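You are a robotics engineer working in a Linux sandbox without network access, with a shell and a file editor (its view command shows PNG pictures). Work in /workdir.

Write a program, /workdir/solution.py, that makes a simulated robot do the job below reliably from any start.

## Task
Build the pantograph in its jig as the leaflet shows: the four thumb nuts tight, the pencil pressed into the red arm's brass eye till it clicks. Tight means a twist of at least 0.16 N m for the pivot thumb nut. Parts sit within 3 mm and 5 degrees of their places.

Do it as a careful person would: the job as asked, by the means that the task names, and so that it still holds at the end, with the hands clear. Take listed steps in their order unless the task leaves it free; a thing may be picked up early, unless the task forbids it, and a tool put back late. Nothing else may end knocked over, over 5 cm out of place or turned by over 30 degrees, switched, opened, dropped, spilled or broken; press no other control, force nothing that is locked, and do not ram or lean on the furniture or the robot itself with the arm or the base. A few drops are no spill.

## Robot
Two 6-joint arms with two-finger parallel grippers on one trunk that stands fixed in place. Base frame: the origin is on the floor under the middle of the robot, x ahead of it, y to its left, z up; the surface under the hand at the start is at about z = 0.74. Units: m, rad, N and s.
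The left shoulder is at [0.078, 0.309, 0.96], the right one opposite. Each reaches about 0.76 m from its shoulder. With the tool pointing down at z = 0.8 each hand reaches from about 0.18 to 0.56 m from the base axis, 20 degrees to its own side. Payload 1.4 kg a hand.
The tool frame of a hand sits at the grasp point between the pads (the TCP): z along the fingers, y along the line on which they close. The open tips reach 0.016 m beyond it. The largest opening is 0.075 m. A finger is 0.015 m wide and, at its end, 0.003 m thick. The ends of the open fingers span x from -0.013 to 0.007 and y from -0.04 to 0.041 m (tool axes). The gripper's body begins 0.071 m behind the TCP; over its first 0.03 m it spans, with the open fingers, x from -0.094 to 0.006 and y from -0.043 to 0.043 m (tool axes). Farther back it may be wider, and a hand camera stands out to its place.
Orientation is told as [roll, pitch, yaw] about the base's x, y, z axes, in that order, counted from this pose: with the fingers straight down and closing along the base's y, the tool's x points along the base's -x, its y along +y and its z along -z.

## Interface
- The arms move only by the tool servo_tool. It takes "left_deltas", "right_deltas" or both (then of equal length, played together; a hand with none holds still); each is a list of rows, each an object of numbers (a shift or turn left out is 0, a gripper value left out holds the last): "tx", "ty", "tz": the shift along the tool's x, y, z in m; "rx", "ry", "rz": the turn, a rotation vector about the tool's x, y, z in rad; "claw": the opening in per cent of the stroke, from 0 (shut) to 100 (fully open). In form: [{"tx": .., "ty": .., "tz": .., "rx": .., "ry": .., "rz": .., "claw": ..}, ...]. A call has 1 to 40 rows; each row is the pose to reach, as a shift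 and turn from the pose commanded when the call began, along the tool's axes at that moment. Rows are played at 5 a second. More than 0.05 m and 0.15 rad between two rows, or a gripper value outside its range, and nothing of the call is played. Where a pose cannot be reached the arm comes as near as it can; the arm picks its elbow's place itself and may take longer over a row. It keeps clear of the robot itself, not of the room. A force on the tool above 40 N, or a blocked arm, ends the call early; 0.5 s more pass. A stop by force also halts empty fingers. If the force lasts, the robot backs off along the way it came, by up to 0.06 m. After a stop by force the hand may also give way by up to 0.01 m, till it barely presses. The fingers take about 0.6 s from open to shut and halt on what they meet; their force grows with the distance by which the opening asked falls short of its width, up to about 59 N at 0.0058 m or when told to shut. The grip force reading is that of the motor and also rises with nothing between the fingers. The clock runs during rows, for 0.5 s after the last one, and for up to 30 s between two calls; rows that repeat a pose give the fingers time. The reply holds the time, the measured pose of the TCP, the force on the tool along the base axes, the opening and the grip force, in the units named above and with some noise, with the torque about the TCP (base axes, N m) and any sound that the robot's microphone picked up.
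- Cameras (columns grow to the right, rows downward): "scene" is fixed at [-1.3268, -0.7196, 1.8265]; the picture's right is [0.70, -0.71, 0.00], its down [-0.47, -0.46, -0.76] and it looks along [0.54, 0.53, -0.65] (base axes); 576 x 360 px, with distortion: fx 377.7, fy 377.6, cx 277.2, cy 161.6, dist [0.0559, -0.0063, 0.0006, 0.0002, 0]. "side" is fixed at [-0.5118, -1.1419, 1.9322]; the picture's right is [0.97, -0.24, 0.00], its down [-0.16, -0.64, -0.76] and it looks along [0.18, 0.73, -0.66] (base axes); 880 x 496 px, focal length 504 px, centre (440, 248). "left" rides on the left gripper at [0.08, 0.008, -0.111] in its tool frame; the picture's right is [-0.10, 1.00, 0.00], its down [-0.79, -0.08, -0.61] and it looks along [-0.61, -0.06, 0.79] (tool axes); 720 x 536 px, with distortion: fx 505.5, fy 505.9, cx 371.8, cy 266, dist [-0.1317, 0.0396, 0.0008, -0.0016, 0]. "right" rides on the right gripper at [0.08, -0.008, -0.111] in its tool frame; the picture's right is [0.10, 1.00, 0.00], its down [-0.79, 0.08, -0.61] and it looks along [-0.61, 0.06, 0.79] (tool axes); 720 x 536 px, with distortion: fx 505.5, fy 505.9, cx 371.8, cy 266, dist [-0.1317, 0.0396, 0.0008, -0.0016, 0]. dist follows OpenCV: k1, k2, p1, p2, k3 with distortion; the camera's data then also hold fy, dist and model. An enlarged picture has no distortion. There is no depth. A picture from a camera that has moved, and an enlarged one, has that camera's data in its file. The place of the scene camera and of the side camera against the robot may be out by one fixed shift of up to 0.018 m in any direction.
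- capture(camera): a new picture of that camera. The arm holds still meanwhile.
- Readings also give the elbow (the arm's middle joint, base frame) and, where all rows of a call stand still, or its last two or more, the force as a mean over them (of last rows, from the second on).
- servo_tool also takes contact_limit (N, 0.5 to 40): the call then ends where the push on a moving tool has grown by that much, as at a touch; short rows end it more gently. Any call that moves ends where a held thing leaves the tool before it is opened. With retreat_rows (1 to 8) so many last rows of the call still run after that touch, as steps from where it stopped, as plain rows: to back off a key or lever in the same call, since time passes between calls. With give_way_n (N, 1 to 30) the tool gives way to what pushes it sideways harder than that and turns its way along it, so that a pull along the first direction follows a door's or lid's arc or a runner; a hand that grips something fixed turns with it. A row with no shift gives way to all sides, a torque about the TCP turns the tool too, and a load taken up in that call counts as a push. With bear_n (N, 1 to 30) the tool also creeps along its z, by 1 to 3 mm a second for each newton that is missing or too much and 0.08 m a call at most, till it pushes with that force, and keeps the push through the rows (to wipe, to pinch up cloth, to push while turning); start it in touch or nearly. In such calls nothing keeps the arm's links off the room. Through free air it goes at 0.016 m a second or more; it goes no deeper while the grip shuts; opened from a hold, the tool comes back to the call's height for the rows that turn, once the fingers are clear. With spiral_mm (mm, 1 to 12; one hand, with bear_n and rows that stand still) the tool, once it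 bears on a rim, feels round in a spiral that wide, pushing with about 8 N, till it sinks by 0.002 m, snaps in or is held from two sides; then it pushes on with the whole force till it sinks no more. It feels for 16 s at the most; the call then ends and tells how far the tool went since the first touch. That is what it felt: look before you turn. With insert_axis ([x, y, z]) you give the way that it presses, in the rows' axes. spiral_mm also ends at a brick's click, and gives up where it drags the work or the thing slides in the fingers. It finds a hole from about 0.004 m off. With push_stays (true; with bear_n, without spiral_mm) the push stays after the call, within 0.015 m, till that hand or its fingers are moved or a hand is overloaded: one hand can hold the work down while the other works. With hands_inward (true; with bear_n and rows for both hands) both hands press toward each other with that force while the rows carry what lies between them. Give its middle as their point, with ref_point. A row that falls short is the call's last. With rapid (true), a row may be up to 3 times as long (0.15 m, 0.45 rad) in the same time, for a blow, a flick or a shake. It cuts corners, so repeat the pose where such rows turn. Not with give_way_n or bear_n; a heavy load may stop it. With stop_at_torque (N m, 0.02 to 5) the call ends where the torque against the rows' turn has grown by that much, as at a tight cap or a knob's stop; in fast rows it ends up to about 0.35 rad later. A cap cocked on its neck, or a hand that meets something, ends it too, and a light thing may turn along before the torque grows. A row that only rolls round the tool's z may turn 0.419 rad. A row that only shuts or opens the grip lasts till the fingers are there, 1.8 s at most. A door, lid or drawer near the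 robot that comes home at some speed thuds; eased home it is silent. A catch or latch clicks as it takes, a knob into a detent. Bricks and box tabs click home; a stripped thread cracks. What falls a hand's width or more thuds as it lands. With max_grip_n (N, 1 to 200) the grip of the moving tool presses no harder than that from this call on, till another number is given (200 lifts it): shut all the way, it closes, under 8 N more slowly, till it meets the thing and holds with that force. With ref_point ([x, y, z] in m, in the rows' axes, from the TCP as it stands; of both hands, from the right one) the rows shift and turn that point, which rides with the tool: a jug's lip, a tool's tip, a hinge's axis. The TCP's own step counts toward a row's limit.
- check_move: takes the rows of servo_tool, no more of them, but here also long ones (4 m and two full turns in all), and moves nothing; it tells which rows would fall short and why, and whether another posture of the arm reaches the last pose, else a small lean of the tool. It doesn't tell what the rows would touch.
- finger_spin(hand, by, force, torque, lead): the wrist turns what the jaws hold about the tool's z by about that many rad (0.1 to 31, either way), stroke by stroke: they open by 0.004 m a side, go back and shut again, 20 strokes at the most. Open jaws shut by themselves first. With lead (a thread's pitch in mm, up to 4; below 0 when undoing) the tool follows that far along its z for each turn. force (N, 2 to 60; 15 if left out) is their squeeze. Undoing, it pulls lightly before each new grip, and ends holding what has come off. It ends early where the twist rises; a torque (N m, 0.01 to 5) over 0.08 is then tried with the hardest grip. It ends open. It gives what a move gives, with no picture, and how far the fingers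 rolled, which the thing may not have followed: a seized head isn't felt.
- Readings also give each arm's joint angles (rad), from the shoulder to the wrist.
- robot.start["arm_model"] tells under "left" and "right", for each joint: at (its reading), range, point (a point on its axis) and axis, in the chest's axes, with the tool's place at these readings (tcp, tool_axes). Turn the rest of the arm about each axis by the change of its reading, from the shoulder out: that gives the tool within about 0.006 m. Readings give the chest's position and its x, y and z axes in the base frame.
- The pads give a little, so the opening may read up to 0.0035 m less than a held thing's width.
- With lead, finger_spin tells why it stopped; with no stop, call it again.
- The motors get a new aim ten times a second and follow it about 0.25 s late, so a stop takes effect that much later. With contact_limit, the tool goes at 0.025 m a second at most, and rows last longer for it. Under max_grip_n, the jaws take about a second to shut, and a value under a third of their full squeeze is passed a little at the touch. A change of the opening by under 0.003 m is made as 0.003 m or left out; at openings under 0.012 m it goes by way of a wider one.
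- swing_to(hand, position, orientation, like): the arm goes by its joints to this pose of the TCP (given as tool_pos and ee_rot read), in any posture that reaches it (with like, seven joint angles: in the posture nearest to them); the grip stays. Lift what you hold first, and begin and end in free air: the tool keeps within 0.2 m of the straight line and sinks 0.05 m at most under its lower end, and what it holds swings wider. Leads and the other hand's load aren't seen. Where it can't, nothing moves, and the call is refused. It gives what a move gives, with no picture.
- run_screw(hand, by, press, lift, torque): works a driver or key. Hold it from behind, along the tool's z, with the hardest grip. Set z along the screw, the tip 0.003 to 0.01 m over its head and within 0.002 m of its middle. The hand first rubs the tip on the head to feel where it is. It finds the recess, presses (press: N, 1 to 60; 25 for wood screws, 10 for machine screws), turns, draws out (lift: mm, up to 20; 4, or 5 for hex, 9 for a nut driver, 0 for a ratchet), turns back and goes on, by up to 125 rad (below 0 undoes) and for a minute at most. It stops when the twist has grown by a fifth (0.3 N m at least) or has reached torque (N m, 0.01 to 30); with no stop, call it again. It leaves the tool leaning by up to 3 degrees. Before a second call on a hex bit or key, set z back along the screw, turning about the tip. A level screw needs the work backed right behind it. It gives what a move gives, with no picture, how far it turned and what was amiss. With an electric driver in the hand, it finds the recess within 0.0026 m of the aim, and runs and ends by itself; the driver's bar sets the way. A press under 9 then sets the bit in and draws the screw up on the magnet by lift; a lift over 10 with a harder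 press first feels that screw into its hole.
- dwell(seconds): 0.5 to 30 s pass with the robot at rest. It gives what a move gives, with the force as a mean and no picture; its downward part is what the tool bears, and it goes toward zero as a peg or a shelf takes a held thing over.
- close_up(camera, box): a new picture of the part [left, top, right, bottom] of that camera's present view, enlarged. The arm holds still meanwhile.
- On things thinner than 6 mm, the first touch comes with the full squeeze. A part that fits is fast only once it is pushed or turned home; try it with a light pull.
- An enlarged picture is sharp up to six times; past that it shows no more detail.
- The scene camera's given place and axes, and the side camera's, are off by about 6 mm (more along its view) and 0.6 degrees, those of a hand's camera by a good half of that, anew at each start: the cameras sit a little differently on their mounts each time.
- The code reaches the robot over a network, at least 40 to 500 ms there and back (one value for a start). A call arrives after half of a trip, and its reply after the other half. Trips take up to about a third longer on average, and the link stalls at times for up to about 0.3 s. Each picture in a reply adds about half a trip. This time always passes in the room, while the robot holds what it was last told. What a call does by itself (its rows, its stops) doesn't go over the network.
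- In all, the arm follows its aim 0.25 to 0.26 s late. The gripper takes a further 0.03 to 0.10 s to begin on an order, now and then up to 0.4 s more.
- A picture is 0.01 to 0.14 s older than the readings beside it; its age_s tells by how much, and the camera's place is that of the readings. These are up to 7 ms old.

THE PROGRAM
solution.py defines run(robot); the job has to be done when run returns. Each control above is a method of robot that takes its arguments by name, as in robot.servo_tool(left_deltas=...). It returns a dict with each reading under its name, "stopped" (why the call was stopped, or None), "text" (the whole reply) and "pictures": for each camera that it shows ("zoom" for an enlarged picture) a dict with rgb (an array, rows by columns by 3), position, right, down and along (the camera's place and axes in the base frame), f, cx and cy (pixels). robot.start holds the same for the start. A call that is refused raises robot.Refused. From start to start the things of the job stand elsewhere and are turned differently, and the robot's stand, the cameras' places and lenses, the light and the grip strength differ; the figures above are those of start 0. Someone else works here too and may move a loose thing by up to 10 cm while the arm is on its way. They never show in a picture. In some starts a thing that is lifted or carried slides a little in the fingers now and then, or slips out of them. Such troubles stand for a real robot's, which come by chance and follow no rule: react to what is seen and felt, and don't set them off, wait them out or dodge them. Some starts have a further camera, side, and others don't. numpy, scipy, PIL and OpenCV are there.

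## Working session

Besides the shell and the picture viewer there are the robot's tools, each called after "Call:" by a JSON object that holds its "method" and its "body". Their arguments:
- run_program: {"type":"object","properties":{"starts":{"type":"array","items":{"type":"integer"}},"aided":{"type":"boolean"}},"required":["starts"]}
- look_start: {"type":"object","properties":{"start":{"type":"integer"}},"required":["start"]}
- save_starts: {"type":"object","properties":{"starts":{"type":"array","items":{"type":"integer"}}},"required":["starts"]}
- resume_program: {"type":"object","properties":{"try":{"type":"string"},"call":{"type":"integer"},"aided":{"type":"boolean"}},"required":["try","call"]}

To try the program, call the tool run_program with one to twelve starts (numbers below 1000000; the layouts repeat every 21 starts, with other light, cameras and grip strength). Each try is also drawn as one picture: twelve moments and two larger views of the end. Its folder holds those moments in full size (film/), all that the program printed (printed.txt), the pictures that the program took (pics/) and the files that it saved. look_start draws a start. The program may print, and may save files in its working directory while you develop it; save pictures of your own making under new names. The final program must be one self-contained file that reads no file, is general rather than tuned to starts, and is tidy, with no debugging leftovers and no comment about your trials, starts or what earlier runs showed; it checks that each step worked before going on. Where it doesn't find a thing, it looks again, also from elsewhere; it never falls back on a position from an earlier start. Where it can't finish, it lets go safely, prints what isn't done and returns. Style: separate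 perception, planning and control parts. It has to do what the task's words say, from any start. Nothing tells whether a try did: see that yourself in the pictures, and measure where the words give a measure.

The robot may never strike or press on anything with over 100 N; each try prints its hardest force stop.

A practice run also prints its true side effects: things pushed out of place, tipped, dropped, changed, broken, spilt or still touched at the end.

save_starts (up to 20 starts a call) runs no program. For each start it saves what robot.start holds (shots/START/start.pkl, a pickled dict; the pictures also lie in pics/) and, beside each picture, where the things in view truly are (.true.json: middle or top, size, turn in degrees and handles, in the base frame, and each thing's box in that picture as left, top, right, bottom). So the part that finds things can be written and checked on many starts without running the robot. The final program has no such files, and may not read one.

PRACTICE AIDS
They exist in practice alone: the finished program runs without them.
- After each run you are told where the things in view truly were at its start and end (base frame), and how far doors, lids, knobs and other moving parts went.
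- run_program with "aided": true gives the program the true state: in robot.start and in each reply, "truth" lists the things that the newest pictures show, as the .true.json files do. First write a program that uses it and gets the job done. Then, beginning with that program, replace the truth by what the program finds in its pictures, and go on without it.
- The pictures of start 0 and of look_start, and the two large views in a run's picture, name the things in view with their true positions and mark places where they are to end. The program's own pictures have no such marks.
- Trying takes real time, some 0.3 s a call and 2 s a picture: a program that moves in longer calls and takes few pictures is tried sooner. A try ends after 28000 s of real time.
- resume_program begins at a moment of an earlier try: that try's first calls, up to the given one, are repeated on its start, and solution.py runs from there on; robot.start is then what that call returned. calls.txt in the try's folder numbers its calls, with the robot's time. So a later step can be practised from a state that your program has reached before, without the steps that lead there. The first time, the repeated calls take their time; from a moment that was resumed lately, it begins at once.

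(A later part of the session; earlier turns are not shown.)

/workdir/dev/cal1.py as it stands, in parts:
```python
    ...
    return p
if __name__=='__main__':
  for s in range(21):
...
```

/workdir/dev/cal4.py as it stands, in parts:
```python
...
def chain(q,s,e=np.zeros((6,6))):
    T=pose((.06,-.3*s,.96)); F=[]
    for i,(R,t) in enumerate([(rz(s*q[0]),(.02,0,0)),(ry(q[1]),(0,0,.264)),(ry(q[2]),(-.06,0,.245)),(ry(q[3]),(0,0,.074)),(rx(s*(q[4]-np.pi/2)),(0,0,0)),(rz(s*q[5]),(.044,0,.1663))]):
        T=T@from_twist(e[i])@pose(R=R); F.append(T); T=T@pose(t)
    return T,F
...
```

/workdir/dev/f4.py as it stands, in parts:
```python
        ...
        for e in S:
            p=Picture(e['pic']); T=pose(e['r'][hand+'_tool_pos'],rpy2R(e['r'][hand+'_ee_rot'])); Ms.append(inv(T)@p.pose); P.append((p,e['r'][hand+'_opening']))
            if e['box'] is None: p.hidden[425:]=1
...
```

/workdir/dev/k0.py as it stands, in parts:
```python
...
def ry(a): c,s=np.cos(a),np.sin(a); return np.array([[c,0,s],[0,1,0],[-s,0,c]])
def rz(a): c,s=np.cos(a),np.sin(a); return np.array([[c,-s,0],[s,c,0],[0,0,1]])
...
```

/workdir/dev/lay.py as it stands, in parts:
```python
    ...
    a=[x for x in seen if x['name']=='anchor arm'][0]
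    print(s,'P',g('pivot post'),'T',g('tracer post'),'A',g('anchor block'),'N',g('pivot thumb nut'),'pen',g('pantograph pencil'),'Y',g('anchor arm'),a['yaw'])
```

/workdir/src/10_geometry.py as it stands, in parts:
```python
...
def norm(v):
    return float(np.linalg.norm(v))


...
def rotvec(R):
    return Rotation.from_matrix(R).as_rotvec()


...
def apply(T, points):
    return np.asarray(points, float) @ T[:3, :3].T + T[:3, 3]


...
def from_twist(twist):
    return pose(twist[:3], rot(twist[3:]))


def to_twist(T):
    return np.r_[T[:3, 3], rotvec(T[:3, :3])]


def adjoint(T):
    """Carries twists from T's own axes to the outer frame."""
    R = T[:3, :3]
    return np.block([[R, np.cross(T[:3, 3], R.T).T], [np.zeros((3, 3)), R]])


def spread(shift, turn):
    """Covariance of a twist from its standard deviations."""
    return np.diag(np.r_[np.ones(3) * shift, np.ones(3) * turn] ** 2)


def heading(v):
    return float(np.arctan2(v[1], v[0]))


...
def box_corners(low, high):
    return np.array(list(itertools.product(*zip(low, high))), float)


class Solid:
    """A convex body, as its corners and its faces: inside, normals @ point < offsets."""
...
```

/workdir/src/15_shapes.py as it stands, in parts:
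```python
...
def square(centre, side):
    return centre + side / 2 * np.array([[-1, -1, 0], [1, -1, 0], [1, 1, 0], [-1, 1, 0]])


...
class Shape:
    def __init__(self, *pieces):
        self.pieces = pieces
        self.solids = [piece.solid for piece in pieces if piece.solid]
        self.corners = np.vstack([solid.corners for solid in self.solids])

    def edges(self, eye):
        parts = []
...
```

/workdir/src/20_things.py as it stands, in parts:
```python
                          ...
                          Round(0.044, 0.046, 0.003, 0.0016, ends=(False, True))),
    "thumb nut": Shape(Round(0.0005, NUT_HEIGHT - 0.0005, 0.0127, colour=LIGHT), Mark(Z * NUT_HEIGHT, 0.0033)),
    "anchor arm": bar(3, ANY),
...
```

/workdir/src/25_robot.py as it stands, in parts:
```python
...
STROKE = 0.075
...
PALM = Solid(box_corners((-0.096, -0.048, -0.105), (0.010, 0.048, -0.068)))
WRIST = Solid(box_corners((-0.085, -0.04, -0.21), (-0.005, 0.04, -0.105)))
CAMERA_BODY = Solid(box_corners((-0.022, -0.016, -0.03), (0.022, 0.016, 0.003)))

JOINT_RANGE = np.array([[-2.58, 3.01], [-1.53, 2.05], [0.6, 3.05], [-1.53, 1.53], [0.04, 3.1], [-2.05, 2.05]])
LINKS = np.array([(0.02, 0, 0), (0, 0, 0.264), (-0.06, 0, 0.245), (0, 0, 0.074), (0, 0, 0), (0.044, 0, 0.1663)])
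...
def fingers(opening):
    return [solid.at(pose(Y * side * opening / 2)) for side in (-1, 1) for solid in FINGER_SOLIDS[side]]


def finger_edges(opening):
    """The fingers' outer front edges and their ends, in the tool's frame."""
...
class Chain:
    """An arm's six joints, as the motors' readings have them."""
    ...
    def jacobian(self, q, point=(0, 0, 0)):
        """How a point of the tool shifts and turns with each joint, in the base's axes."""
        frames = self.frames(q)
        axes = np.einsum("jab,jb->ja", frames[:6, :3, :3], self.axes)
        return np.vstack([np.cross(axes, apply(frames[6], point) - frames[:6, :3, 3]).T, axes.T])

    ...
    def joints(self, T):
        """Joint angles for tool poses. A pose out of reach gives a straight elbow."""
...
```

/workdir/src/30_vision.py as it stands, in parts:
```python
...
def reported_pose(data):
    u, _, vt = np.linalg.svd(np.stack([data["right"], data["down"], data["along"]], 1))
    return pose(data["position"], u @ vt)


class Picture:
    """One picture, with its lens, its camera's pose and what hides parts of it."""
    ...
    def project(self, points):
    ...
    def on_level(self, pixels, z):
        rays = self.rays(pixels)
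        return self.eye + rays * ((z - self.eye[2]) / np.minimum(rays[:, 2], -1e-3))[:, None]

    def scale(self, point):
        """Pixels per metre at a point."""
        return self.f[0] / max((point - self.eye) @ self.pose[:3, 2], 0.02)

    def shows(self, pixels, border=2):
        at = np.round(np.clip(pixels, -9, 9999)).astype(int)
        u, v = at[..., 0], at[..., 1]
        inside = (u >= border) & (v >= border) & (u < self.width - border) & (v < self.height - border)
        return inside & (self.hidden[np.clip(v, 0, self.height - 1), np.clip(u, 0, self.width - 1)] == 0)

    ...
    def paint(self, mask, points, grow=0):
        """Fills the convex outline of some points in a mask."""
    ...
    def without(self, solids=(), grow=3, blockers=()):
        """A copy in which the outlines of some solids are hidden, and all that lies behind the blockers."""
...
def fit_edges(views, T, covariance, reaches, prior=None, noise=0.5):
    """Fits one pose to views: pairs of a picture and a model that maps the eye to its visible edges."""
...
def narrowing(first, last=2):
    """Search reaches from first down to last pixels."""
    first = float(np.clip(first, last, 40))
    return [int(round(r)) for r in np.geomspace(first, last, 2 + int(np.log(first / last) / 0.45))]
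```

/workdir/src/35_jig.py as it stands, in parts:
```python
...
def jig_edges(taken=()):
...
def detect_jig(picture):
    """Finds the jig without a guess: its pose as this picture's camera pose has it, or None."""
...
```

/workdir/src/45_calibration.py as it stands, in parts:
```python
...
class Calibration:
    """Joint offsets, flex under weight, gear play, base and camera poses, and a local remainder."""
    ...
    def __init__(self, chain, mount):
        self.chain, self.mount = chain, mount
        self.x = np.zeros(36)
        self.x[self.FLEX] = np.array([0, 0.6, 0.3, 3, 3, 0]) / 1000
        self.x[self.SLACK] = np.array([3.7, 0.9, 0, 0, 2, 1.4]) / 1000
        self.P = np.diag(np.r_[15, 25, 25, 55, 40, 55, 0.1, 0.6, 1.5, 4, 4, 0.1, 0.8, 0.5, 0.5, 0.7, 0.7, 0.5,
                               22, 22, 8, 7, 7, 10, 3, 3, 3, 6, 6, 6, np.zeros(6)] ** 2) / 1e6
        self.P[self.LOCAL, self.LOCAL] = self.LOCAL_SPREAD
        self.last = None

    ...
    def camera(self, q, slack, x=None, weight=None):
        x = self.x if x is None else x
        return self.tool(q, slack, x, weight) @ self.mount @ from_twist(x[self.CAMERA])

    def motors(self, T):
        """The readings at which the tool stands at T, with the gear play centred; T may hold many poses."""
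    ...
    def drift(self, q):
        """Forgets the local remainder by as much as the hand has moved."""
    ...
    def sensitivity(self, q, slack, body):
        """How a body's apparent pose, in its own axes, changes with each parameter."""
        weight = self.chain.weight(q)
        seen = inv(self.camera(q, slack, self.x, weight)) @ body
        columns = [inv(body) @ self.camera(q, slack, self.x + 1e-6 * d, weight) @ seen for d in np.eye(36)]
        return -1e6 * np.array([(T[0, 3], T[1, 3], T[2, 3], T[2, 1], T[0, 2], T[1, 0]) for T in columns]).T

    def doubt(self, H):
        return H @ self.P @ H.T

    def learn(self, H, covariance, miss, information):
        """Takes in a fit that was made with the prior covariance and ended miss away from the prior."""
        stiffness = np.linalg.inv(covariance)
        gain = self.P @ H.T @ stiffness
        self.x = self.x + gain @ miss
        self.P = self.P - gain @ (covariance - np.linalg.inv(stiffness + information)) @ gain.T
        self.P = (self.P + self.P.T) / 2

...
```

```bash
cd /workdir; cat > src/70_arm.py <<'E'

# ----------------------------------------------------------------------------
# Control: one arm. Its joints are springs with friction, so each is aimed past its goal.
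# ----------------------------------------------------------------------------

STIFFNESS = np.array([80, 75, 80, 10, 10, 10.0])
LAG = np.array([8, 24, 19, 15, 13, 13]) / 1000
SAG = np.array([0, 4, 4, 0, 0, 0]) / 1000
SCATTER = np.array([1.5, 2.5, 4.0, 4, 2.5, 2.5]) / 1000
SUBSETS = np.array(list(itertools.product((False, True), repeat=6)))


class Trouble(Exception):
    """A step did not go as planned."""


class Arm:
    def __init__(self, robot, name):
        start = robot.start
        self.robot, self.name = robot, name
        first, second = start["arm_model"][name]["point"][:2]
        self.chain = Chain(-1 if name == "left" else 1, np.add(start["chest position"], [*first[:2], second[2]]))
        self.q, self.slack = np.delete(start[name + "_joint angles"], 2), np.zeros(6)
        self.read(start)
        self.aim = self.q.copy()
        self.ahead, self.behind = LAG - SAG, LAG + SAG
        mount = inv(self.chain.tool(self.q)) @ reported_pose(start["pictures"][name])
        self.calibration = Calibration(self.chain, mount)
        self.held = self.hold = None

    @property
    def pose(self):
        return self.calibration.tool(self.q, self.slack)

    def read(self, reply, route=()):
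        """Takes in a reply's readings. route is the way that the joints were meant to come."""
        q = np.delete(reply[self.name + "_joint angles"], 2)
        T = self.chain.tool(q)
        R = Rotation.from_euler("xyz", reply[self.name + "_ee_rot"]).as_matrix() @ DOWN
        miss = np.r_[reply[self.name + "_tool_pos"] - T[:3, 3], rotvec(R @ T[:3, :3].T)]
        weight = np.r_[5, 5, 5, 1, 1, 1]
        J = self.chain.jacobian(q) * weight[:, None]
        self.arrive(q + np.linalg.solve(J.T @ J + np.eye(6), J.T @ (miss * weight)), route)
        self.opening, self.squeeze = reply[self.name + "_opening"], reply[self.name + "_finger_force"]
        self.force = np.array(reply.get(self.name + "_mean force", reply[self.name + "_contact_force"]))
        self.reply = reply

    def arrive(self, q, route=()):
        slack = np.clip(self.slack - (q - self.q) / PLAY, -1, 1)
        for point in route:
            slack = np.where(abs(q - point) > 0.012, np.sign(point - q), slack)
        self.q, self.slack = q, slack

    def picture(self, box=None):
        if box is None:
            data = self.robot.capture(camera=self.name)["pictures"][self.name]
            self.arrive(self.chain.joints(reported_pose(data) @ inv(self.calibration.mount)))
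            return data
        return self.robot.close_up(camera=self.name, box=[int(side) for side in box])["pictures"]["zoom"]

    def play(self, aims, opening=None, route=(), **options):
        """Plays joint aims as rows, with further rows where a step is too long."""
        steps, last = [], self.aim
        for aim in np.clip(aims, HARD_RANGE[:, 0], HARD_RANGE[:, 1]):
            speeds = [self.chain.jacobian(q) @ (aim - last) for q in (last, (last + aim) / 2, aim)]
            count = int(max(max(norm(v[:3]) / 0.046, norm(v[3:]) / 0.14) for v in speeds)) + 1
            steps += list(np.linspace(last, aim, count + 1)[1:])
            last = aim
        while steps:
            batch, steps, origin = steps[:40], steps[40:], inv(self.chain.tool(self.aim))
            rows = [dict(zip(("tx", "ty", "tz", "rx", "ry", "rz"), map(float, to_twist(origin @ self.chain.tool(aim)))))
                    for aim in batch]
            if opening is not None:
                rows = [dict(row, claw=float(np.clip(100 * opening / STROKE, 0, 100))) for row in rows]
            reply = self.robot.servo_tool(**{self.name + "_deltas": rows}, **options)
            self.aim = batch[-1]
            self.read(reply, route)
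            if reply["stopped"]:
                self.recover()
                raise Trouble(f"the {self.name} arm was stopped: {reply['stopped']}")

    def recover(self):
        """After a stop the commanded pose is unknown: rises, then sets it anew."""
        up = self.chain.tool(self.q)[2, :3]
        rows = [dict(zip(("tx", "ty", "tz"), map(float, up * rise))) for rise in np.linspace(0.01, 0.07, 7)]
        self.read(self.robot.servo_tool(**{self.name + "_deltas": rows}))
        self.aim = np.clip(self.q, JOINT_RANGE[:, 0], JOINT_RANGE[:, 1])
        T = self.chain.tool(self.aim)
        orientation = Rotation.from_matrix(T[:3, :3] @ DOWN).as_euler("xyz")
        self.read(self.robot.swing_to(hand=self.name, position=T[:3, 3].tolist(), orientation=orientation.tolist()))

    def lead(self, direction):
        """How far past its goal each joint has to be aimed; direction runs from -1 to 1."""
        return (self.ahead - self.behind) / 2 + direction * (self.ahead + self.behind) / 2

    def learn_lag(self, before, direction):
        ran = (abs(direction) > 0.99) & ((self.q - before) * direction > 0.004)
        lag = np.clip((self.aim - self.q) * direction, 0, 2 * LAG + 0.005)
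        self.ahead = self.ahead + 0.25 * (lag - self.ahead) * (ran & (direction > 0))
        self.behind = self.behind + 0.25 * (lag - self.behind) * (ran & (direction < 0))

    def run(self, route, opening=None, rest=1, push=None, **options):
        """Takes the joints along a route. push is a force at a point of the tool, to add to the rows."""
        before, trail, aims = self.q, self.q, []
        for q in route:
            trail = q - np.clip(q - trail, -0.004, 0.004)
            direction = (q - trail) / 0.004
            aims.append(q + self.lead(direction) - self.calibration.x[Calibration.SLACK] * -direction)
            if push is not None:
                aims[-1] = aims[-1] + self.chain.jacobian(q, push[1])[:3].T @ push[0] / STIFFNESS
        self.play(aims + aims[-1:] * rest, opening, route[:-1], **options)
        if push is None:
            self.learn_lag(before, direction)

    def line(self, T, step=0.02, start=None):
        """The joints' route for a straight move of the tool."""
        start = self.pose if start is None else start
        turn = rotvec(T[:3, :3] @ start[:3, :3].T)
        shift = T[:3, 3] - start[:3, 3]
        count = int(max(norm(shift), 0.3 * norm(turn)) / step) + 1
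        return [self.calibration.motors(pose(start[:3, 3] + shift * k, rot(turn * k) @ start[:3, :3]))
                for k in np.linspace(0, 1, count + 1)[1:]]

    def move(self, T, step=0.02, **options):
        self.run(self.line(T, step), **options)

    def miss(self, T, point=(0, 0, 0)):
        """The shift of a point of the tool and the turn that are left to reach T, in the base's axes."""
        now = self.pose
        return np.r_[apply(T, point) - apply(now, point), rotvec(T[:3, :3] @ now[:3, :3].T)]

    def settle(self, T, within, point=(0, 0, 0), tries=8):
        """Nudges the joints till the tool is within the given shifts and turns of T."""
        for _ in range(tries):
            miss = self.miss(T, point) / within
            if norm(miss) < 1:
                return True
            J = self.chain.jacobian(self.q, point) / np.reshape(within, (6, 1))
            best = (np.inf, None)
            for subset in SUBSETS[1:]:
                step = np.zeros(6)
                step[subset] = np.linalg.solve(J[:, subset].T @ J[:, subset] + np.eye(subset.sum()) / 0.05 ** 2,
                                               J[:, subset].T @ miss)
                cost = norm(miss - J @ step) ** 2 + norm(J[:, subset] * SCATTER[subset]) ** 2
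                best = min(best, (cost, step), key=lambda option: option[0])
            before, direction = self.q, np.sign(best[1])
            goal = before + best[1] + self.calibration.x[Calibration.SLACK] * (self.slack + direction) * abs(direction)
            self.play([goal + self.lead(direction)])
            self.learn_lag(before, direction)
        return norm(self.miss(T, point) / within) < 1

    def grip(self, opening, force=200):
        self.play([self.aim], opening, max_grip_n=force)
E
python - <<'E'
import re
s=open('/workdir/src/25_robot.py').read()
s=s.replace("JOINT_RANGE = np.array([[-2.58, 3.01], [-1.53, 2.05], [0.6, 3.05], [-1.53, 1.53], [0.04, 3.1], [-2.05, 2.05]])",
"HARD_RANGE = np.array([[-2.58, 3.01], [-1.53, 2.05], [0.45, 3.05], [-1.53, 1.53], [0.04, 3.1], [-2.05, 2.05]])\nJOINT_RANGE = HARD_RANGE + np.outer([0.03, 0.05, 0.15, 0.04, 0.04, 0.04], [1, -1])")
open('/workdir/src/25_robot.py','w').write(s)
E
cat > src/50_scene.py <<'E'

# ----------------------------------------------------------------------------
# Perception: the scene as it is known, kept up to date from the hand cameras
# ----------------------------------------------------------------------------

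class Thing:
    def __init__(self, kind, T):
        self.kind, self.shape, self.pose = kind, SHAPES[kind], T
        self.seat = None

    @property
    def solids(self):
        return self.shape.at(self.pose)

    @property
    def middle(self):
        return apply(self.pose, self.shape.middle)


def pixel_doubt(picture, T, covariance, points):
    """How far, in pixels, the worst visible point of a body may lie from where it is expected."""
    at = picture.project(apply(T, points))
    J = np.stack([picture.project(apply(T @ from_twist(d * 1e-5), points)) - at for d in np.eye(6)], -1) / 1e-5
    variance = np.einsum("nak,kl,nal->n", J, covariance, J)[picture.shows(at)]
    return float(np.sqrt(np.percentile(variance, 80))) if len(variance) else 0.0


class Scene:
    def __init__(self):
        self.jig = None
        self.things = []

    def view(self, arm, data):
        """A picture from where the camera truly is, with the gripper masked."""
        arm.calibration.drift(arm.q)
        picture = Picture(data, arm.calibration.camera(arm.q, arm.slack))
        tool = arm.pose
        return picture.without([solid.at(tool) for solid in fingers(arm.opening) + [RAIL]], picture.f[0] / 100)

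    def locate_hand(self, arm, picture):
        """Corrects the arm's calibration, and the picture's pose, by the jig's edges."""
        calibration = arm.calibration
        hiding = [solid for thing in self.things for solid in thing.solids]
        edges = jig_edges([thing.seat for thing in self.things])
        if self.jig is None:
            found = detect_jig(picture)
            if found is None:
                return False
            self.jig = pose([*found.pose[:2, 3], TABLE + JIG_THICKNESS], rz(heading(found.pose[:, 0])))
        H = calibration.sensitivity(arm.q, arm.slack, self.jig)
        covariance = calibration.doubt(H) + spread(0.0002, 0.0004)
        reach, guess = 2.5 * pixel_doubt(picture, self.jig, covariance, edges.point), self.jig
        if reach > 40 * picture.f[0] / 500:
            found = detect_jig(picture)
            if found is None:
                return False
            reach, guess = 4, found.pose
        seen = picture.without(hiding + SHAPES["prop"].at(self.jig @ PROP), 3)
        fit = fit_edges([(seen, lambda eye: edges)], guess, covariance, narrowing(max(reach, 6)), self.jig)
        self.last_fit = fit, reach
        if fit.support < 0.6 or fit.count < 25:
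            return False
        calibration.learn(H, covariance, to_twist(inv(self.jig) @ fit.pose), fit.information)
        picture.pose = fit_camera = self.jig @ inv(fit.pose) @ picture.pose
        return True


def locate_fingers(arm, pictures):
    """Corrects the camera's mount by the fingers' edges in pairs of a picture and the opening."""
    calibration = arm.calibration
    mount = calibration.mount @ from_twist(calibration.x[Calibration.CAMERA])
    H = np.zeros((6, 36))
    H[:, Calibration.CAMERA] = -adjoint(mount)
    covariance = calibration.doubt(H) + spread(0.0001, 0.0003)
    views = [(Picture(data, mount).without([RAIL]), lambda eye, edges=finger_edges(opening): edges)
             for data, opening in pictures]
    fit = fit_edges(views, np.eye(4), covariance, (24, 16, 12, 8, 5, 3, 2, 2), noise=0.8)
    if fit.support > 0.5:
        calibration.learn(H, covariance, to_twist(fit.pose), fit.information)
    return fit
E
python - <<'E'
s=open('/workdir/src/25_robot.py').read()
s=s.replace("WRIST = Solid","RAIL = Solid(box_corners((-0.02, -0.075, -0.09), (0.012, 0.075, -0.060)))\nWRIST = Solid")
open('/workdir/src/25_robot.py','w').write(s)
s=open('/workdir/src/15_shapes.py').read()
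s=s.replace("        self.corners = np.vstack([solid.corners for solid in self.solids])\n","        self.corners = np.vstack([solid.corners for solid in self.solids])\n        self.middle = (self.corners.min(0) + self.corners.max(0)) / 2\n")
open('/workdir/src/15_shapes.py','w').write(s)
E
cat > dev/lib.py <<'E'
import glob as _g
for _f in sorted(_g.glob('/workdir/src/*.py')): exec(compile(open(_f).read(),_f,'exec'))
exec(open('/workdir/dev/dbg.py').read())
E
cat > dev/dbg.py <<'E'
import pickle, json, glob, time, sys, os
np.set_printoptions(precision=1,suppress=True,linewidth=170)
def draw(pic,items,name=None,k=1,mask=True,crop=None):
    im=pic.rgb[...,::-1].copy()
    if mask:
        c,_=cv2.findContours(pic.hidden,cv2.RETR_LIST,cv2.CHAIN_APPROX_NONE); cv2.drawContours(im,c,-1,(255,0,255),1)
    im=cv2.resize(im,None,fx=k,fy=k,interpolation=cv2.INTER_CUBIC)
    for pts,col in items:
        for u,v in (pic.project(pts)+.5)*k-.5:
            if abs(u)<9000 and abs(v)<9000: cv2.circle(im,(int(u*16),int(v*16)),16,col,-1,cv2.LINE_AA,4)
    if crop is not None:
        u,v=(pic.project(crop[0])*k).astype(int); w=crop[1]; im=np.pad(im,((w,w),(w,w),(0,0))); u=np.clip(u,0,im.shape[1]-2*w); v=np.clip(v,0,im.shape[0]-2*w); im=im[v:v+2*w,u:u+2*w]
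    im=im[::-1,::-1].copy()
    if name: cv2.imwrite(name,im)
    return im
def shown(pic,shape,T): return apply(T,shape.edges(apply(inv(T),pic.eye)).point)
def montage(ims,n,name):
    h=max(i.shape[0] for i in ims); w=max(i.shape[1] for i in ims)
    ims=[np.pad(i,((0,h-i.shape[0]),(0,w-i.shape[1]),(0,0))) for i in ims]
    while len(ims)%n: ims.append(ims[0]*0)
    cv2.imwrite(name,np.vstack([np.hstack(ims[i:i+n]) for i in range(0,len(ims),n)]))
def truth(s):
    seen=[]
    for f in glob.glob(f'/workdir/shots/{s}/pics/*.true.json'):
        for x in json.load(open(f))['things']:
            if not any(x['centre']==y['centre'] and x['name']==y['name'] for y in seen): seen.append(x)
    return seen
E
cat > dev/t1.py <<'E'
exec(open('/workdir/dev/lib.py').read())
class Fake: pass
def replay(s,each=None,verbose=True):
    R=Fake(); R.start=pickle.load(open(f'/workdir/shots/{s}/start.pkl','rb'))
    L=pickle.load(open(f'/workdir/runs/008_start{s}/log.pkl','rb'))
    arms={n:Arm(R,n) for n in('left','right')}; scene=Scene()
    for n,a in arms.items():
        f=locate_fingers(a,[(e['pic'],e['r'][n+'_opening']) for e in L if e['kind']=='pic' and e['hand']==n and e['box'] is None][1:3])
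        if verbose: print(n,'fingers',round(f.support,2),f.count,a.calibration.x[24:30]*1e3)
    for rep in range(2):
      for i,e in enumerate(L):
        a=arms[e['hand']]
        if e['kind']=='go': a.read(e['r']); continue
        if e['box'] is None: a.arrive(a.chain.joints(reported_pose(e['pic'])@inv(a.calibration.mount)))
        t=time.time(); p=scene.view(a,e['pic']); p0=p.pose; scene.last_fit=None
        ok=scene.locate_hand(a,p)
        if verbose and rep==0:
            f=scene.last_fit
            print(i,e['hand'],ok,f and (round(f[0].support,2),f[0].count,round(f[1])),to_twist(inv(p0)@p.pose)*1e3,to_twist(inv(p.pose)@a.calibration.camera(a.q,a.slack))*1e3,round(time.time()-t,2))
        if each and rep==1: each(scene,a,p,ok)
    return scene,arms
if __name__=='__main__':
    ims=[]
    def each(scene,a,p,ok): ims.append(draw(p,[(apply(scene.jig,jig_edges().point),(0,0,255)),(apply(a.pose,finger_edges(a.opening).point),(0,255,0))]))
    sc,arms=replay(int(sys.argv[1]),each); print(sc.jig[:3,3]*1e3,heading(sc.jig[:,0]))
    for a in arms.values(): print(a.calibration.x.reshape(6,6)*1e3)
    montage([ims[i] for i in (0,2,6,7,9,10)],3,'m1.png')
E
python dev/t1.py 3
```

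```text
left fingers 0.98 124 [ 1.3 -2.3 -8.2 -0.2 -2.9  6.2]
right fingers 1.0 124 [ 0.1  1.3 -1.9 -1.1 -3.  -3.6]
1 left True (0.93, 144, 4) [ 16.2  26.   14.2  74.8 -34.5 -23.9] [-0.3  0.7 -1.7  0.   0.6 -0.7] 0.24
3 left True (0.93, 268, 23) [ 2.2 -4.1 -2.9  2.3  2.6  8.9] [ 0.  -0.1  0.  -0.   0.2 -0. ] 0.03
5 left True (0.94, 252, 6) [ 1.5  0.8  0.3 -2.3  3.8 -0.4] [-0.  -0.  -0.   0.  -0.1  0. ] 0.02
7 left True (0.91, 164, 9) [-0.3 -2.2 -0.3  3.   2.4  0.2] [ 0.   0.1  0.  -0.  -0.1  0. ] 0.02
9 left True (0.92, 160, 9) [-0.4 -0.2  1.6 -1.3  0.8 -3.3] [-0.   0.  -0.   0.   0.   0.1] 0.02
10 left True (0.97, 35, 3) [ 0.2 -0.2  0.4  0.3 -0.9 -0.1] [ 0.   0.1 -0.  -0.   0.1 -0. ] 0.01
12 right False None [0. 0. 0. 0. 0. 0.] [0. 0. 0. 0. 0. 0.] 0.12
14 right False None [0. 0. 0. 0. 0. 0.] [0. 0. 0. 0. 0. 0.] 0.26
16 right True (0.93, 241, 4) [ 19.1   9.8  10.3  -2.1 -33.   59.2] [ 1.2 -0.6 -0.3  0.3  0.1  0. ] 0.06
18 right True (0.88, 234, 6) [-1.   1.6  1.   4.5  0.4  1.3] [ 0.  -0.1 -0.1 -0.2 -0.  -0.1] 0.02
20 right True (0.93, 137, 15) [-2.4 -0.7 -1.4  3.5 -3.4 -9.1] [ 0.  -0.  -0.   0.   0.   0.1] 0.02
22 right True (1.0, 36, 18) [ 1.7  1.4  0.  -7.9  5.   6.9] [ 0.  -0.1  0.1  0.   0.   0. ] 0.02
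23 right False (0.0, 0, 0) [0. 0. 0. 0. 0. 0.] [0. 0. 0. 0. 0. 0.] 0.01
[401.6  99.2 758. ] -0.021837223407982366
[[ 10.9  -5.7   5.   86.3 -16.4  17.4]
 [ -0.    0.5   1.7  11.    2.9  -0. ]
 [  1.7   1.1  -0.2   0.2   1.4   2.3]
 [ 36.5  26.6  -2.1  -0.9  -9.6  -8.9]
 [  1.2  -2.3  -8.3  -0.5  -2.4   6.3]
 [ -0.    0.   -1.2   0.   -0.5   1.3]]
[[-13.1  -5.   -7.4  14.9 -25.2  45.3]
 [  0.    0.5   0.8   8.4   3.    0. ]
 [  3.3   0.7   0.4   0.3   1.2   1.5]
 [  9.   18.   -4.8  -6.8  -9.2  -7.2]
 [  0.5   1.4  -1.1   0.7  -5.8  -2.2]
 [  0.5  -0.1   0.5   0.6  -0.6  -0.5]]
```

View /workdir/m1.png

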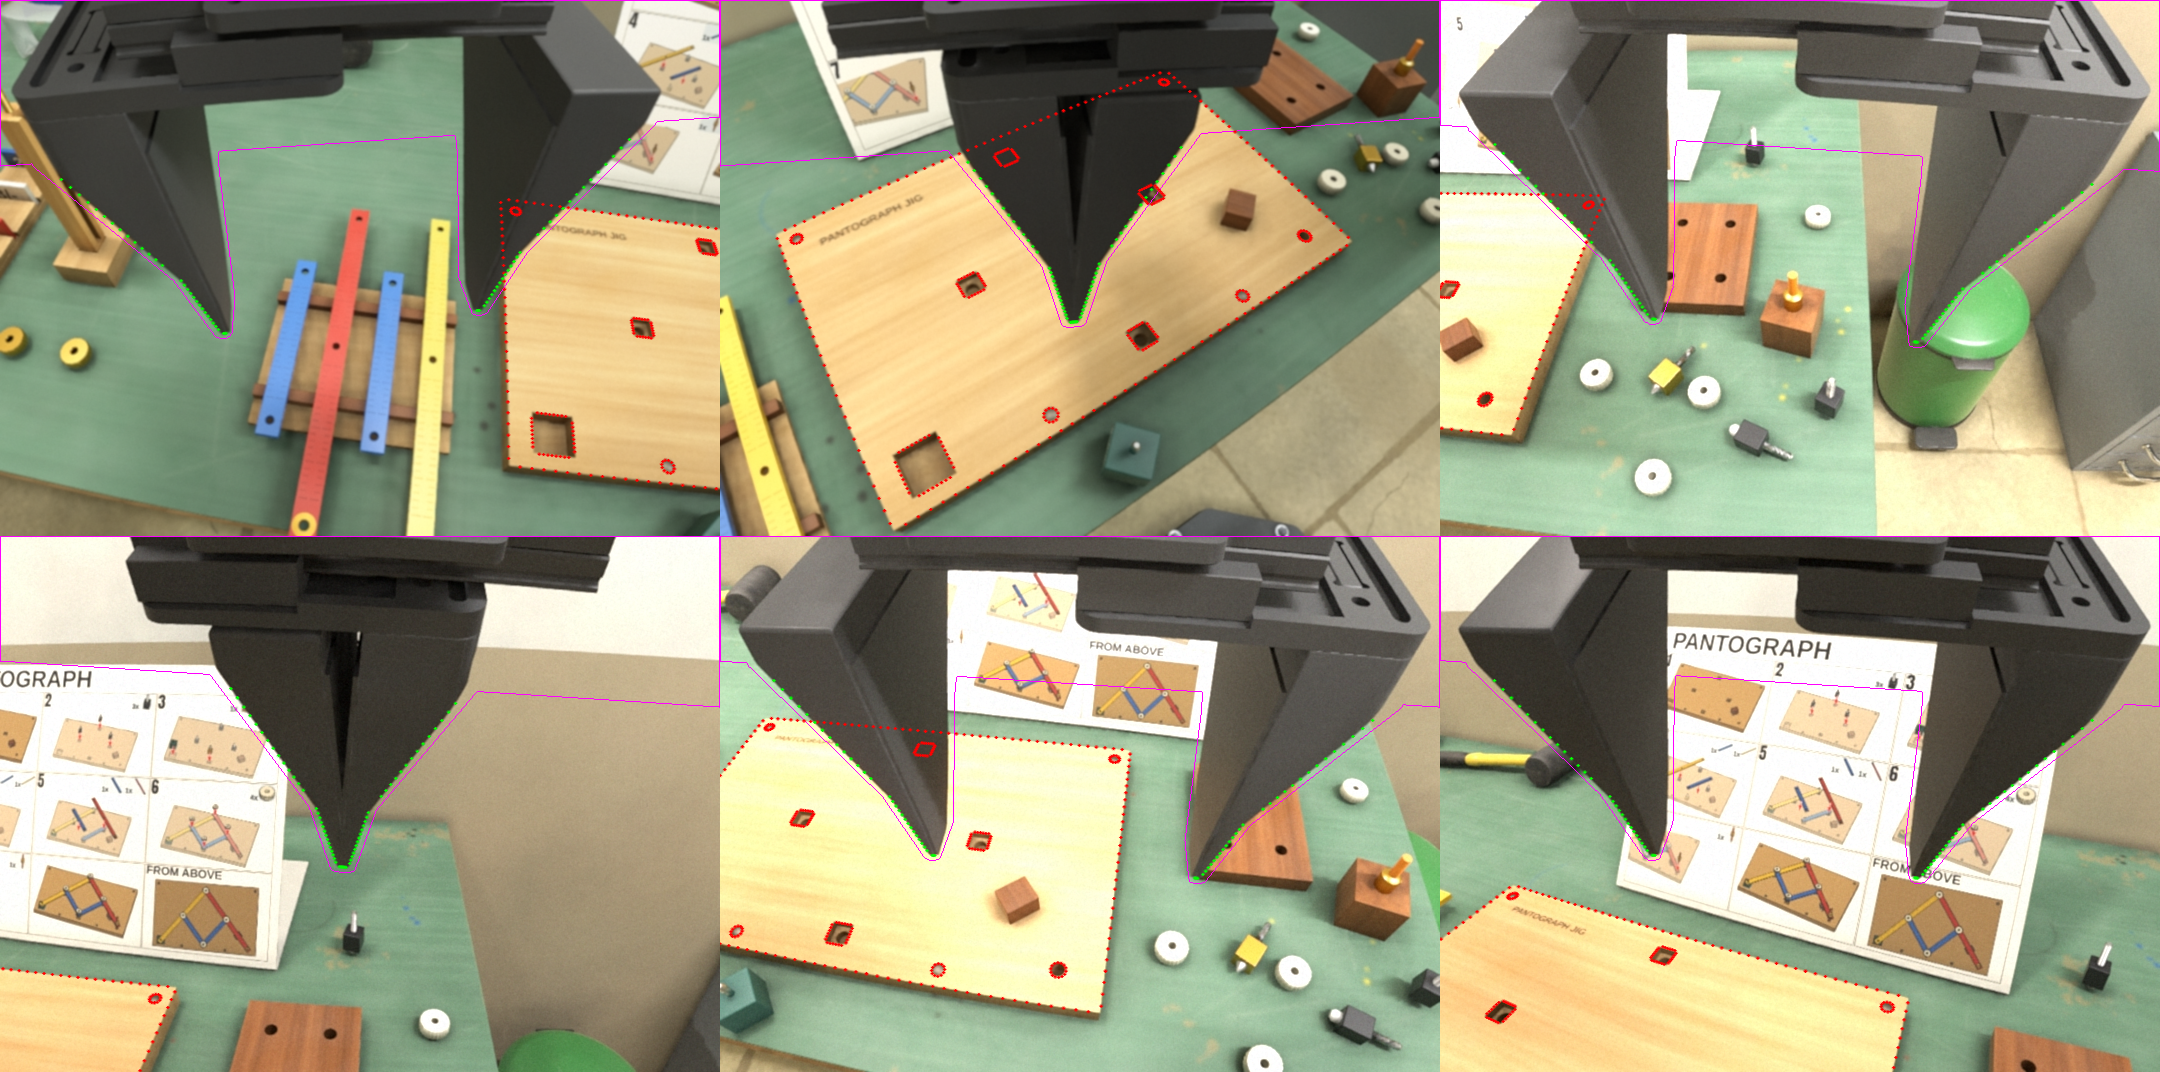

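```bash
cd /workdir; python - <<'E'
s=open('src/25_robot.py').read()
s=s.replace("(0.012, 0.075, -0.060)","(0.011, 0.075, -0.066)")
open('src/25_robot.py','w').write(s)
s=open('src/45_calibration.py').read()
s=s.replace("22, 22, 8, 7, 7, 10, 3","40, 40, 8, 7, 7, 50, 3")
open('src/45_calibration.py','w').write(s)
E
cat > dev/t2.py <<'E'
exec(open('/workdir/dev/t1.py').read().replace("__main__","x"))
KIND={'pivot thumb nut':'thumb nut','pantograph pencil':'pencil'}
def true_pose(x):
    kind=KIND.get(x['name'],x['name'])
    if kind not in SHAPES: return None,None
    R=rz(np.radians(x['yaw']))
    if x['tilt']>45: R=rz(np.radians(x['yaw']))@ry(np.radians(x['tilt']))
    return kind,pose(x['centre'],R)@pose(-Z*x['size'][2]/2)
def table_colour(p):
    c=p.smooth[::4,::4][p.hidden[::4,::4]==0]
    g=c[(c[:,1]>1.12*c[:,0])&(c[:,1]>1.03*c[:,2])&(c[:,2]>.85*c[:,0])&(c[:,1]>50)]
    return np.median(g,0) if len(g)>100 else None
if __name__=='__main__':
  D={}
  for s in (0,1,3,4,5,6,7,8,9,10):
    P=[]
    sc,arms=replay(s,lambda sc,a,p,ok:P.append((p,a.name,ok)),False)
    G=pose((0,0,0),sc.jig[:3,:3]).copy(); W=[]
    for p,n,ok in P:
        ref=table_colour(p)
        if ref is None: continue
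        c=p.smooth/ref; m=((c[...,0]>1.5)&(c[...,2]>1.35)&(c[...,1]>1.15)&(p.hidden==0)).astype(np.uint8)
        k,lab,st,ce=cv2.connectedComponentsWithStats(m)
        for a,c in zip(st[1:],ce[1:]):
            x=p.on_level(c,.747)[0]
            if 4.5e-4<a[4]/p.scale(x)**2<9e-4: W.append(x)
    W=np.array(W); N=apply(G,[x['centre'] for x in truth(s) if x['name']=='pivot thumb nut'])
    d=(W[:,None]-N[None]).reshape(-1,3); d=d[np.linalg.norm(d,axis=1)<.09]
    k=np.argmax([(np.linalg.norm(d-x,axis=1)<.01).sum() for x in d]); dd=d[np.linalg.norm(d-d[k],axis=1)<.01]; G[:3,3]=dd.mean(0)
    print(s,len(dd),dd.std(0)*1e3,'jig true',apply(inv(G),sc.jig[:3,3])*1e3,'yaw',round(heading(sc.jig[:,0]),3),[None if table_colour(p) is None else table_colour(p).round() for p,_,_ in P[1:12:5]])
    D[s]=(sc.jig,G,[(p.rgb,p.pose,p.f,p.centre,p.dist,p.hidden,n,ok) for p,n,ok in P])
  pickle.dump(D,open('dev/survey.pkl','wb'))
E
python dev/t2.py
```

```text
0 1 [0. 0. 0.] jig true [342.2 -20.7 758. ] yaw 0.077 [array([102., 136., 123.], dtype=float32), array([100., 136., 120.], dtype=float32), array([ 87., 119., 105.], dtype=float32)]
1 1 [0. 0. 0.] jig true [341.2  29.2 758. ] yaw -0.011 [array([122., 153., 128.], dtype=float32), array([115., 147., 126.], dtype=float32), array([118., 152., 129.], dtype=float32)]Traceback (most recent call last):
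  File "/workdir/dev/t2.py", line 29, in <module>
    k=np.argmax([(np.linalg.norm(d-x,axis=1)<.01).sum() for x in d]); dd=d[np.linalg.norm(d-d[k],axis=1)<.01]; G[:3,3]=dd.mean(0)
    return _wrapfunc(a, 'argmax', axis=axis, out=out, **kwds)
    return _wrapit(obj, method, *args, **kwds)
    result = getattr(arr, method)(*args, **kwds)
ValueError: attempt to get argmax of an empty sequence
```

```bash
cd /workdir; python - <<'E'
exec(open('/workdir/dev/t2.py').read().replace('__name__==','None=='))
ims=[]
for s,i in ((3,6),(0,6),(6,6)):
    P=[]
    sc,arms=replay(s,lambda sc,a,p,ok:P.append((p,a.name,ok)),False)
    p=P[i][0]; ref=table_colour(p); L=np.log((p.smooth+4)/(ref+4))
    for ch,k in ((L[...,1],100),(L[...,0]-L[...,1],200),(L[...,2]-L[...,1],300)):
        ims.append(cv2.applyColorMap(np.clip(128+ch*k,0,255).astype(np.uint8),cv2.COLORMAP_TURBO)[::-1,::-1][100:,:])
    print(ref)
montage(ims,3,'m1.png')
E
```

```text
[170.8 209.1 170. ]
[100. 136. 120.]
[137.4 165.1 134.2]
```

View /workdir/m1.png

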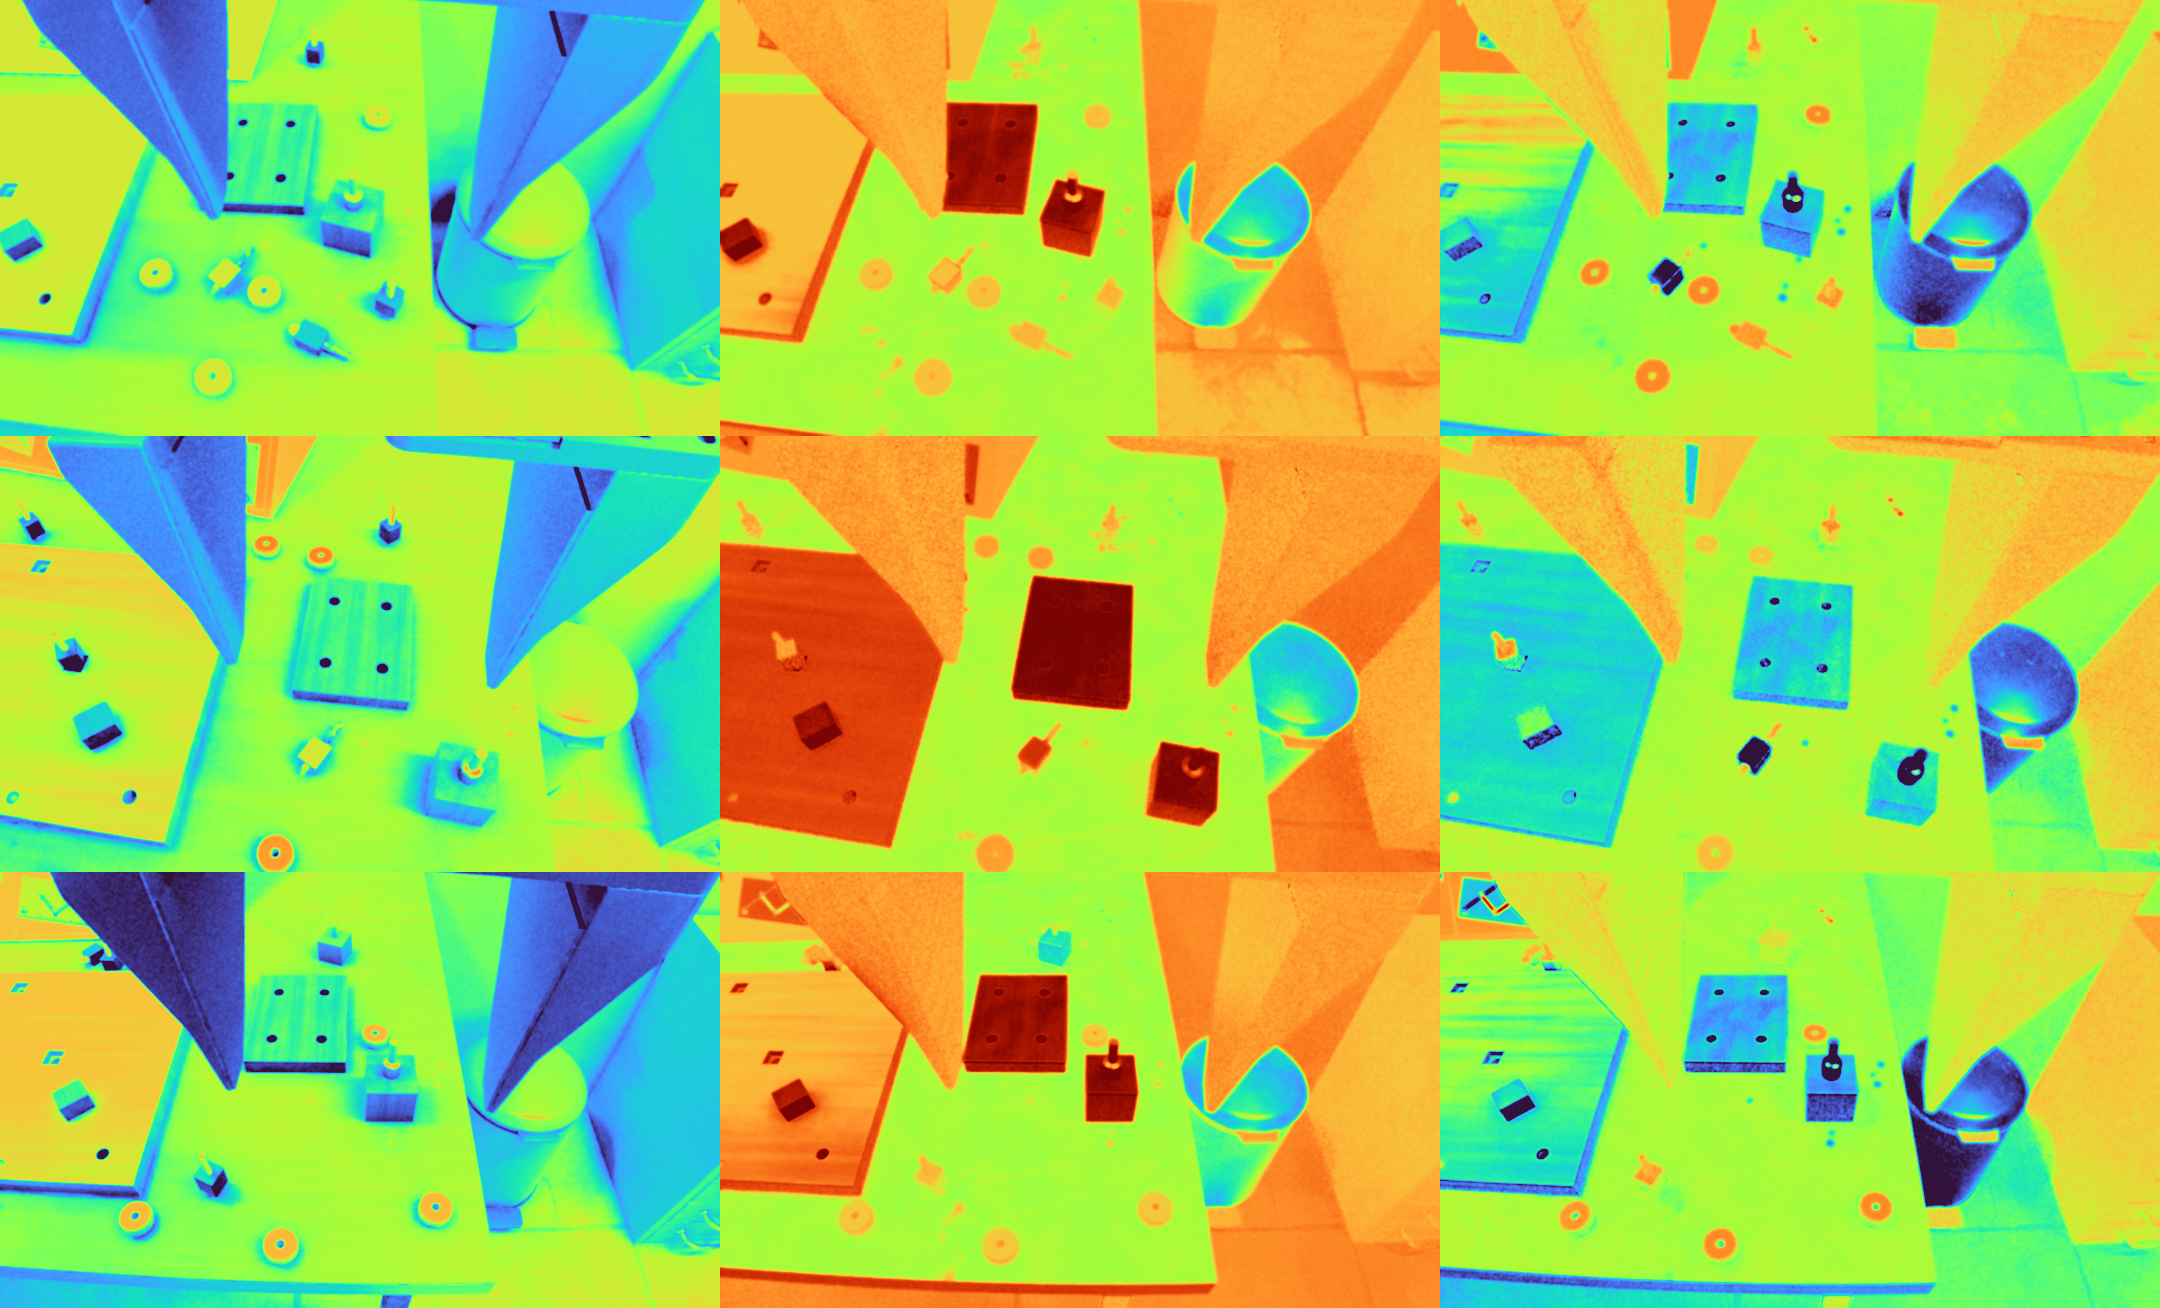

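```bash
cd /workdir; sed -i 's/c=p.smooth\/ref; m=((c\[...,0\]>1.5)&(c\[...,2\]>1.35)&(c\[...,1\]>1.15)/c=np.log((p.smooth+4)\/(ref+4)); m=((c[...,0]-c[...,1]>.12)\&(c[...,2]-c[...,1]>.05)\&(c[...,1]>-.3)/' dev/t2.py; python dev/t2.py | cut -c1-90
cat > dev/t3.py <<'E'
exec(open('/workdir/dev/t2.py').read().replace('__name__==','None=='))
def pictures():
    D=pickle.load(open('/workdir/dev/survey.pkl','rb'))
    for s,(jig,G,P) in D.items():
        for i,(rgb,T,f,c,dist,hid,n,ok) in enumerate(P):
            p=Picture(dict(rgb=rgb,f=f[0],fy=f[1],cx=c[0],cy=c[1],dist=dist),T); p.hidden=hid
            yield s,i,jig,G,p,ok
if __name__=='__main__':
    np.set_printoptions(precision=2)
    S={}
    for s,i,jig,G,p,ok in pictures():
        ref=table_colour(p)
        if ref is None or not ok: continue
        L=np.log((p.smooth+4)/(ref+4)); F=np.dstack([L[...,1],L[...,0]-L[...,1],L[...,2]-L[...,1]])
        def add(name,pts):
            m=cv2.erode(p.paint(np.zeros_like(p.hidden),pts),np.ones((7,7),np.uint8))
            if m.sum()>15 and not (m&p.hidden).any(): S.setdefault(name,[]).append(np.median(F[m>0],0))
        for x in truth(s):
            k,T=true_pose(x)
            if k is None: continue
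            T=G@T
            if k=='pencil': add(k,apply(T,SHAPES[k].solids[1].corners)); add('stand',apply(T,box_corners((-.015,-.015,0),(.015,.015,.02))))
            else: add(k,apply(T,SHAPES[k].solids[0].corners))
        add('jig',apply(jig,square(np.array([.1,0,0]),.06)))
        add('prop',apply(jig@PROP,SHAPES['prop'].corners))
    for k,v in S.items():
        v=np.array(v); print(f'{k:14}',len(v),*np.percentile(v,[3,15,50,85,97],axis=0).T)
E
python dev/t3.py
```

```text
0 6 [0.5 0.3 0. ] jig true [341.3 -20.6 758. ] yaw 0.077 [array([102., 136., 123.], dtype=
1 6 [0.5 1.2 0. ] jig true [340.6  29.8 758. ] yaw -0.011 [array([122., 153., 128.], dtype
3 10 [1.1 1.1 0. ] jig true [389.8  78.6 758. ] yaw -0.022 [array([109., 138., 112.], dtyp
4 8 [2.8 0.8 0. ] jig true [442.4 -20.8 758. ] yaw -0.005 [array([ 99., 125., 104.], dtypeTraceback (most recent call last):
  File "/workdir/dev/t2.py", line 29, in <module>
    k=np.argmax([(np.linalg.norm(d-x,axis=1)<.01).sum() for x in d]); dd=d[np.linalg.norm(d-d[k],axis=1)<.01]; G[:3,3]=dd.mean(0)
    return _wrapfunc(a, 'argmax', axis=axis, out=out, **kwds)
    return _wrapit(obj, method, *args, **kwds)
    result = getattr(arr, method)(*args, **kwds)
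ValueError: attempt to get argmax of an empty sequence
Traceback (most recent call last):
  File "/workdir/dev/t3.py", line 11, in <module>
    for s,i,jig,G,p,ok in pictures():
                          ~~~~~~~~^^
  File "/workdir/dev/t3.py", line 3, in pictures
    D=pickle.load(open('/workdir/dev/survey.pkl','rb'))
                  ~~~~^^^^^^^^^^^^^^^^^^^^^^^^^^^^^^^^
FileNotFoundError: [Errno 2] No such file or directory: '/workdir/dev/survey.pkl'
```

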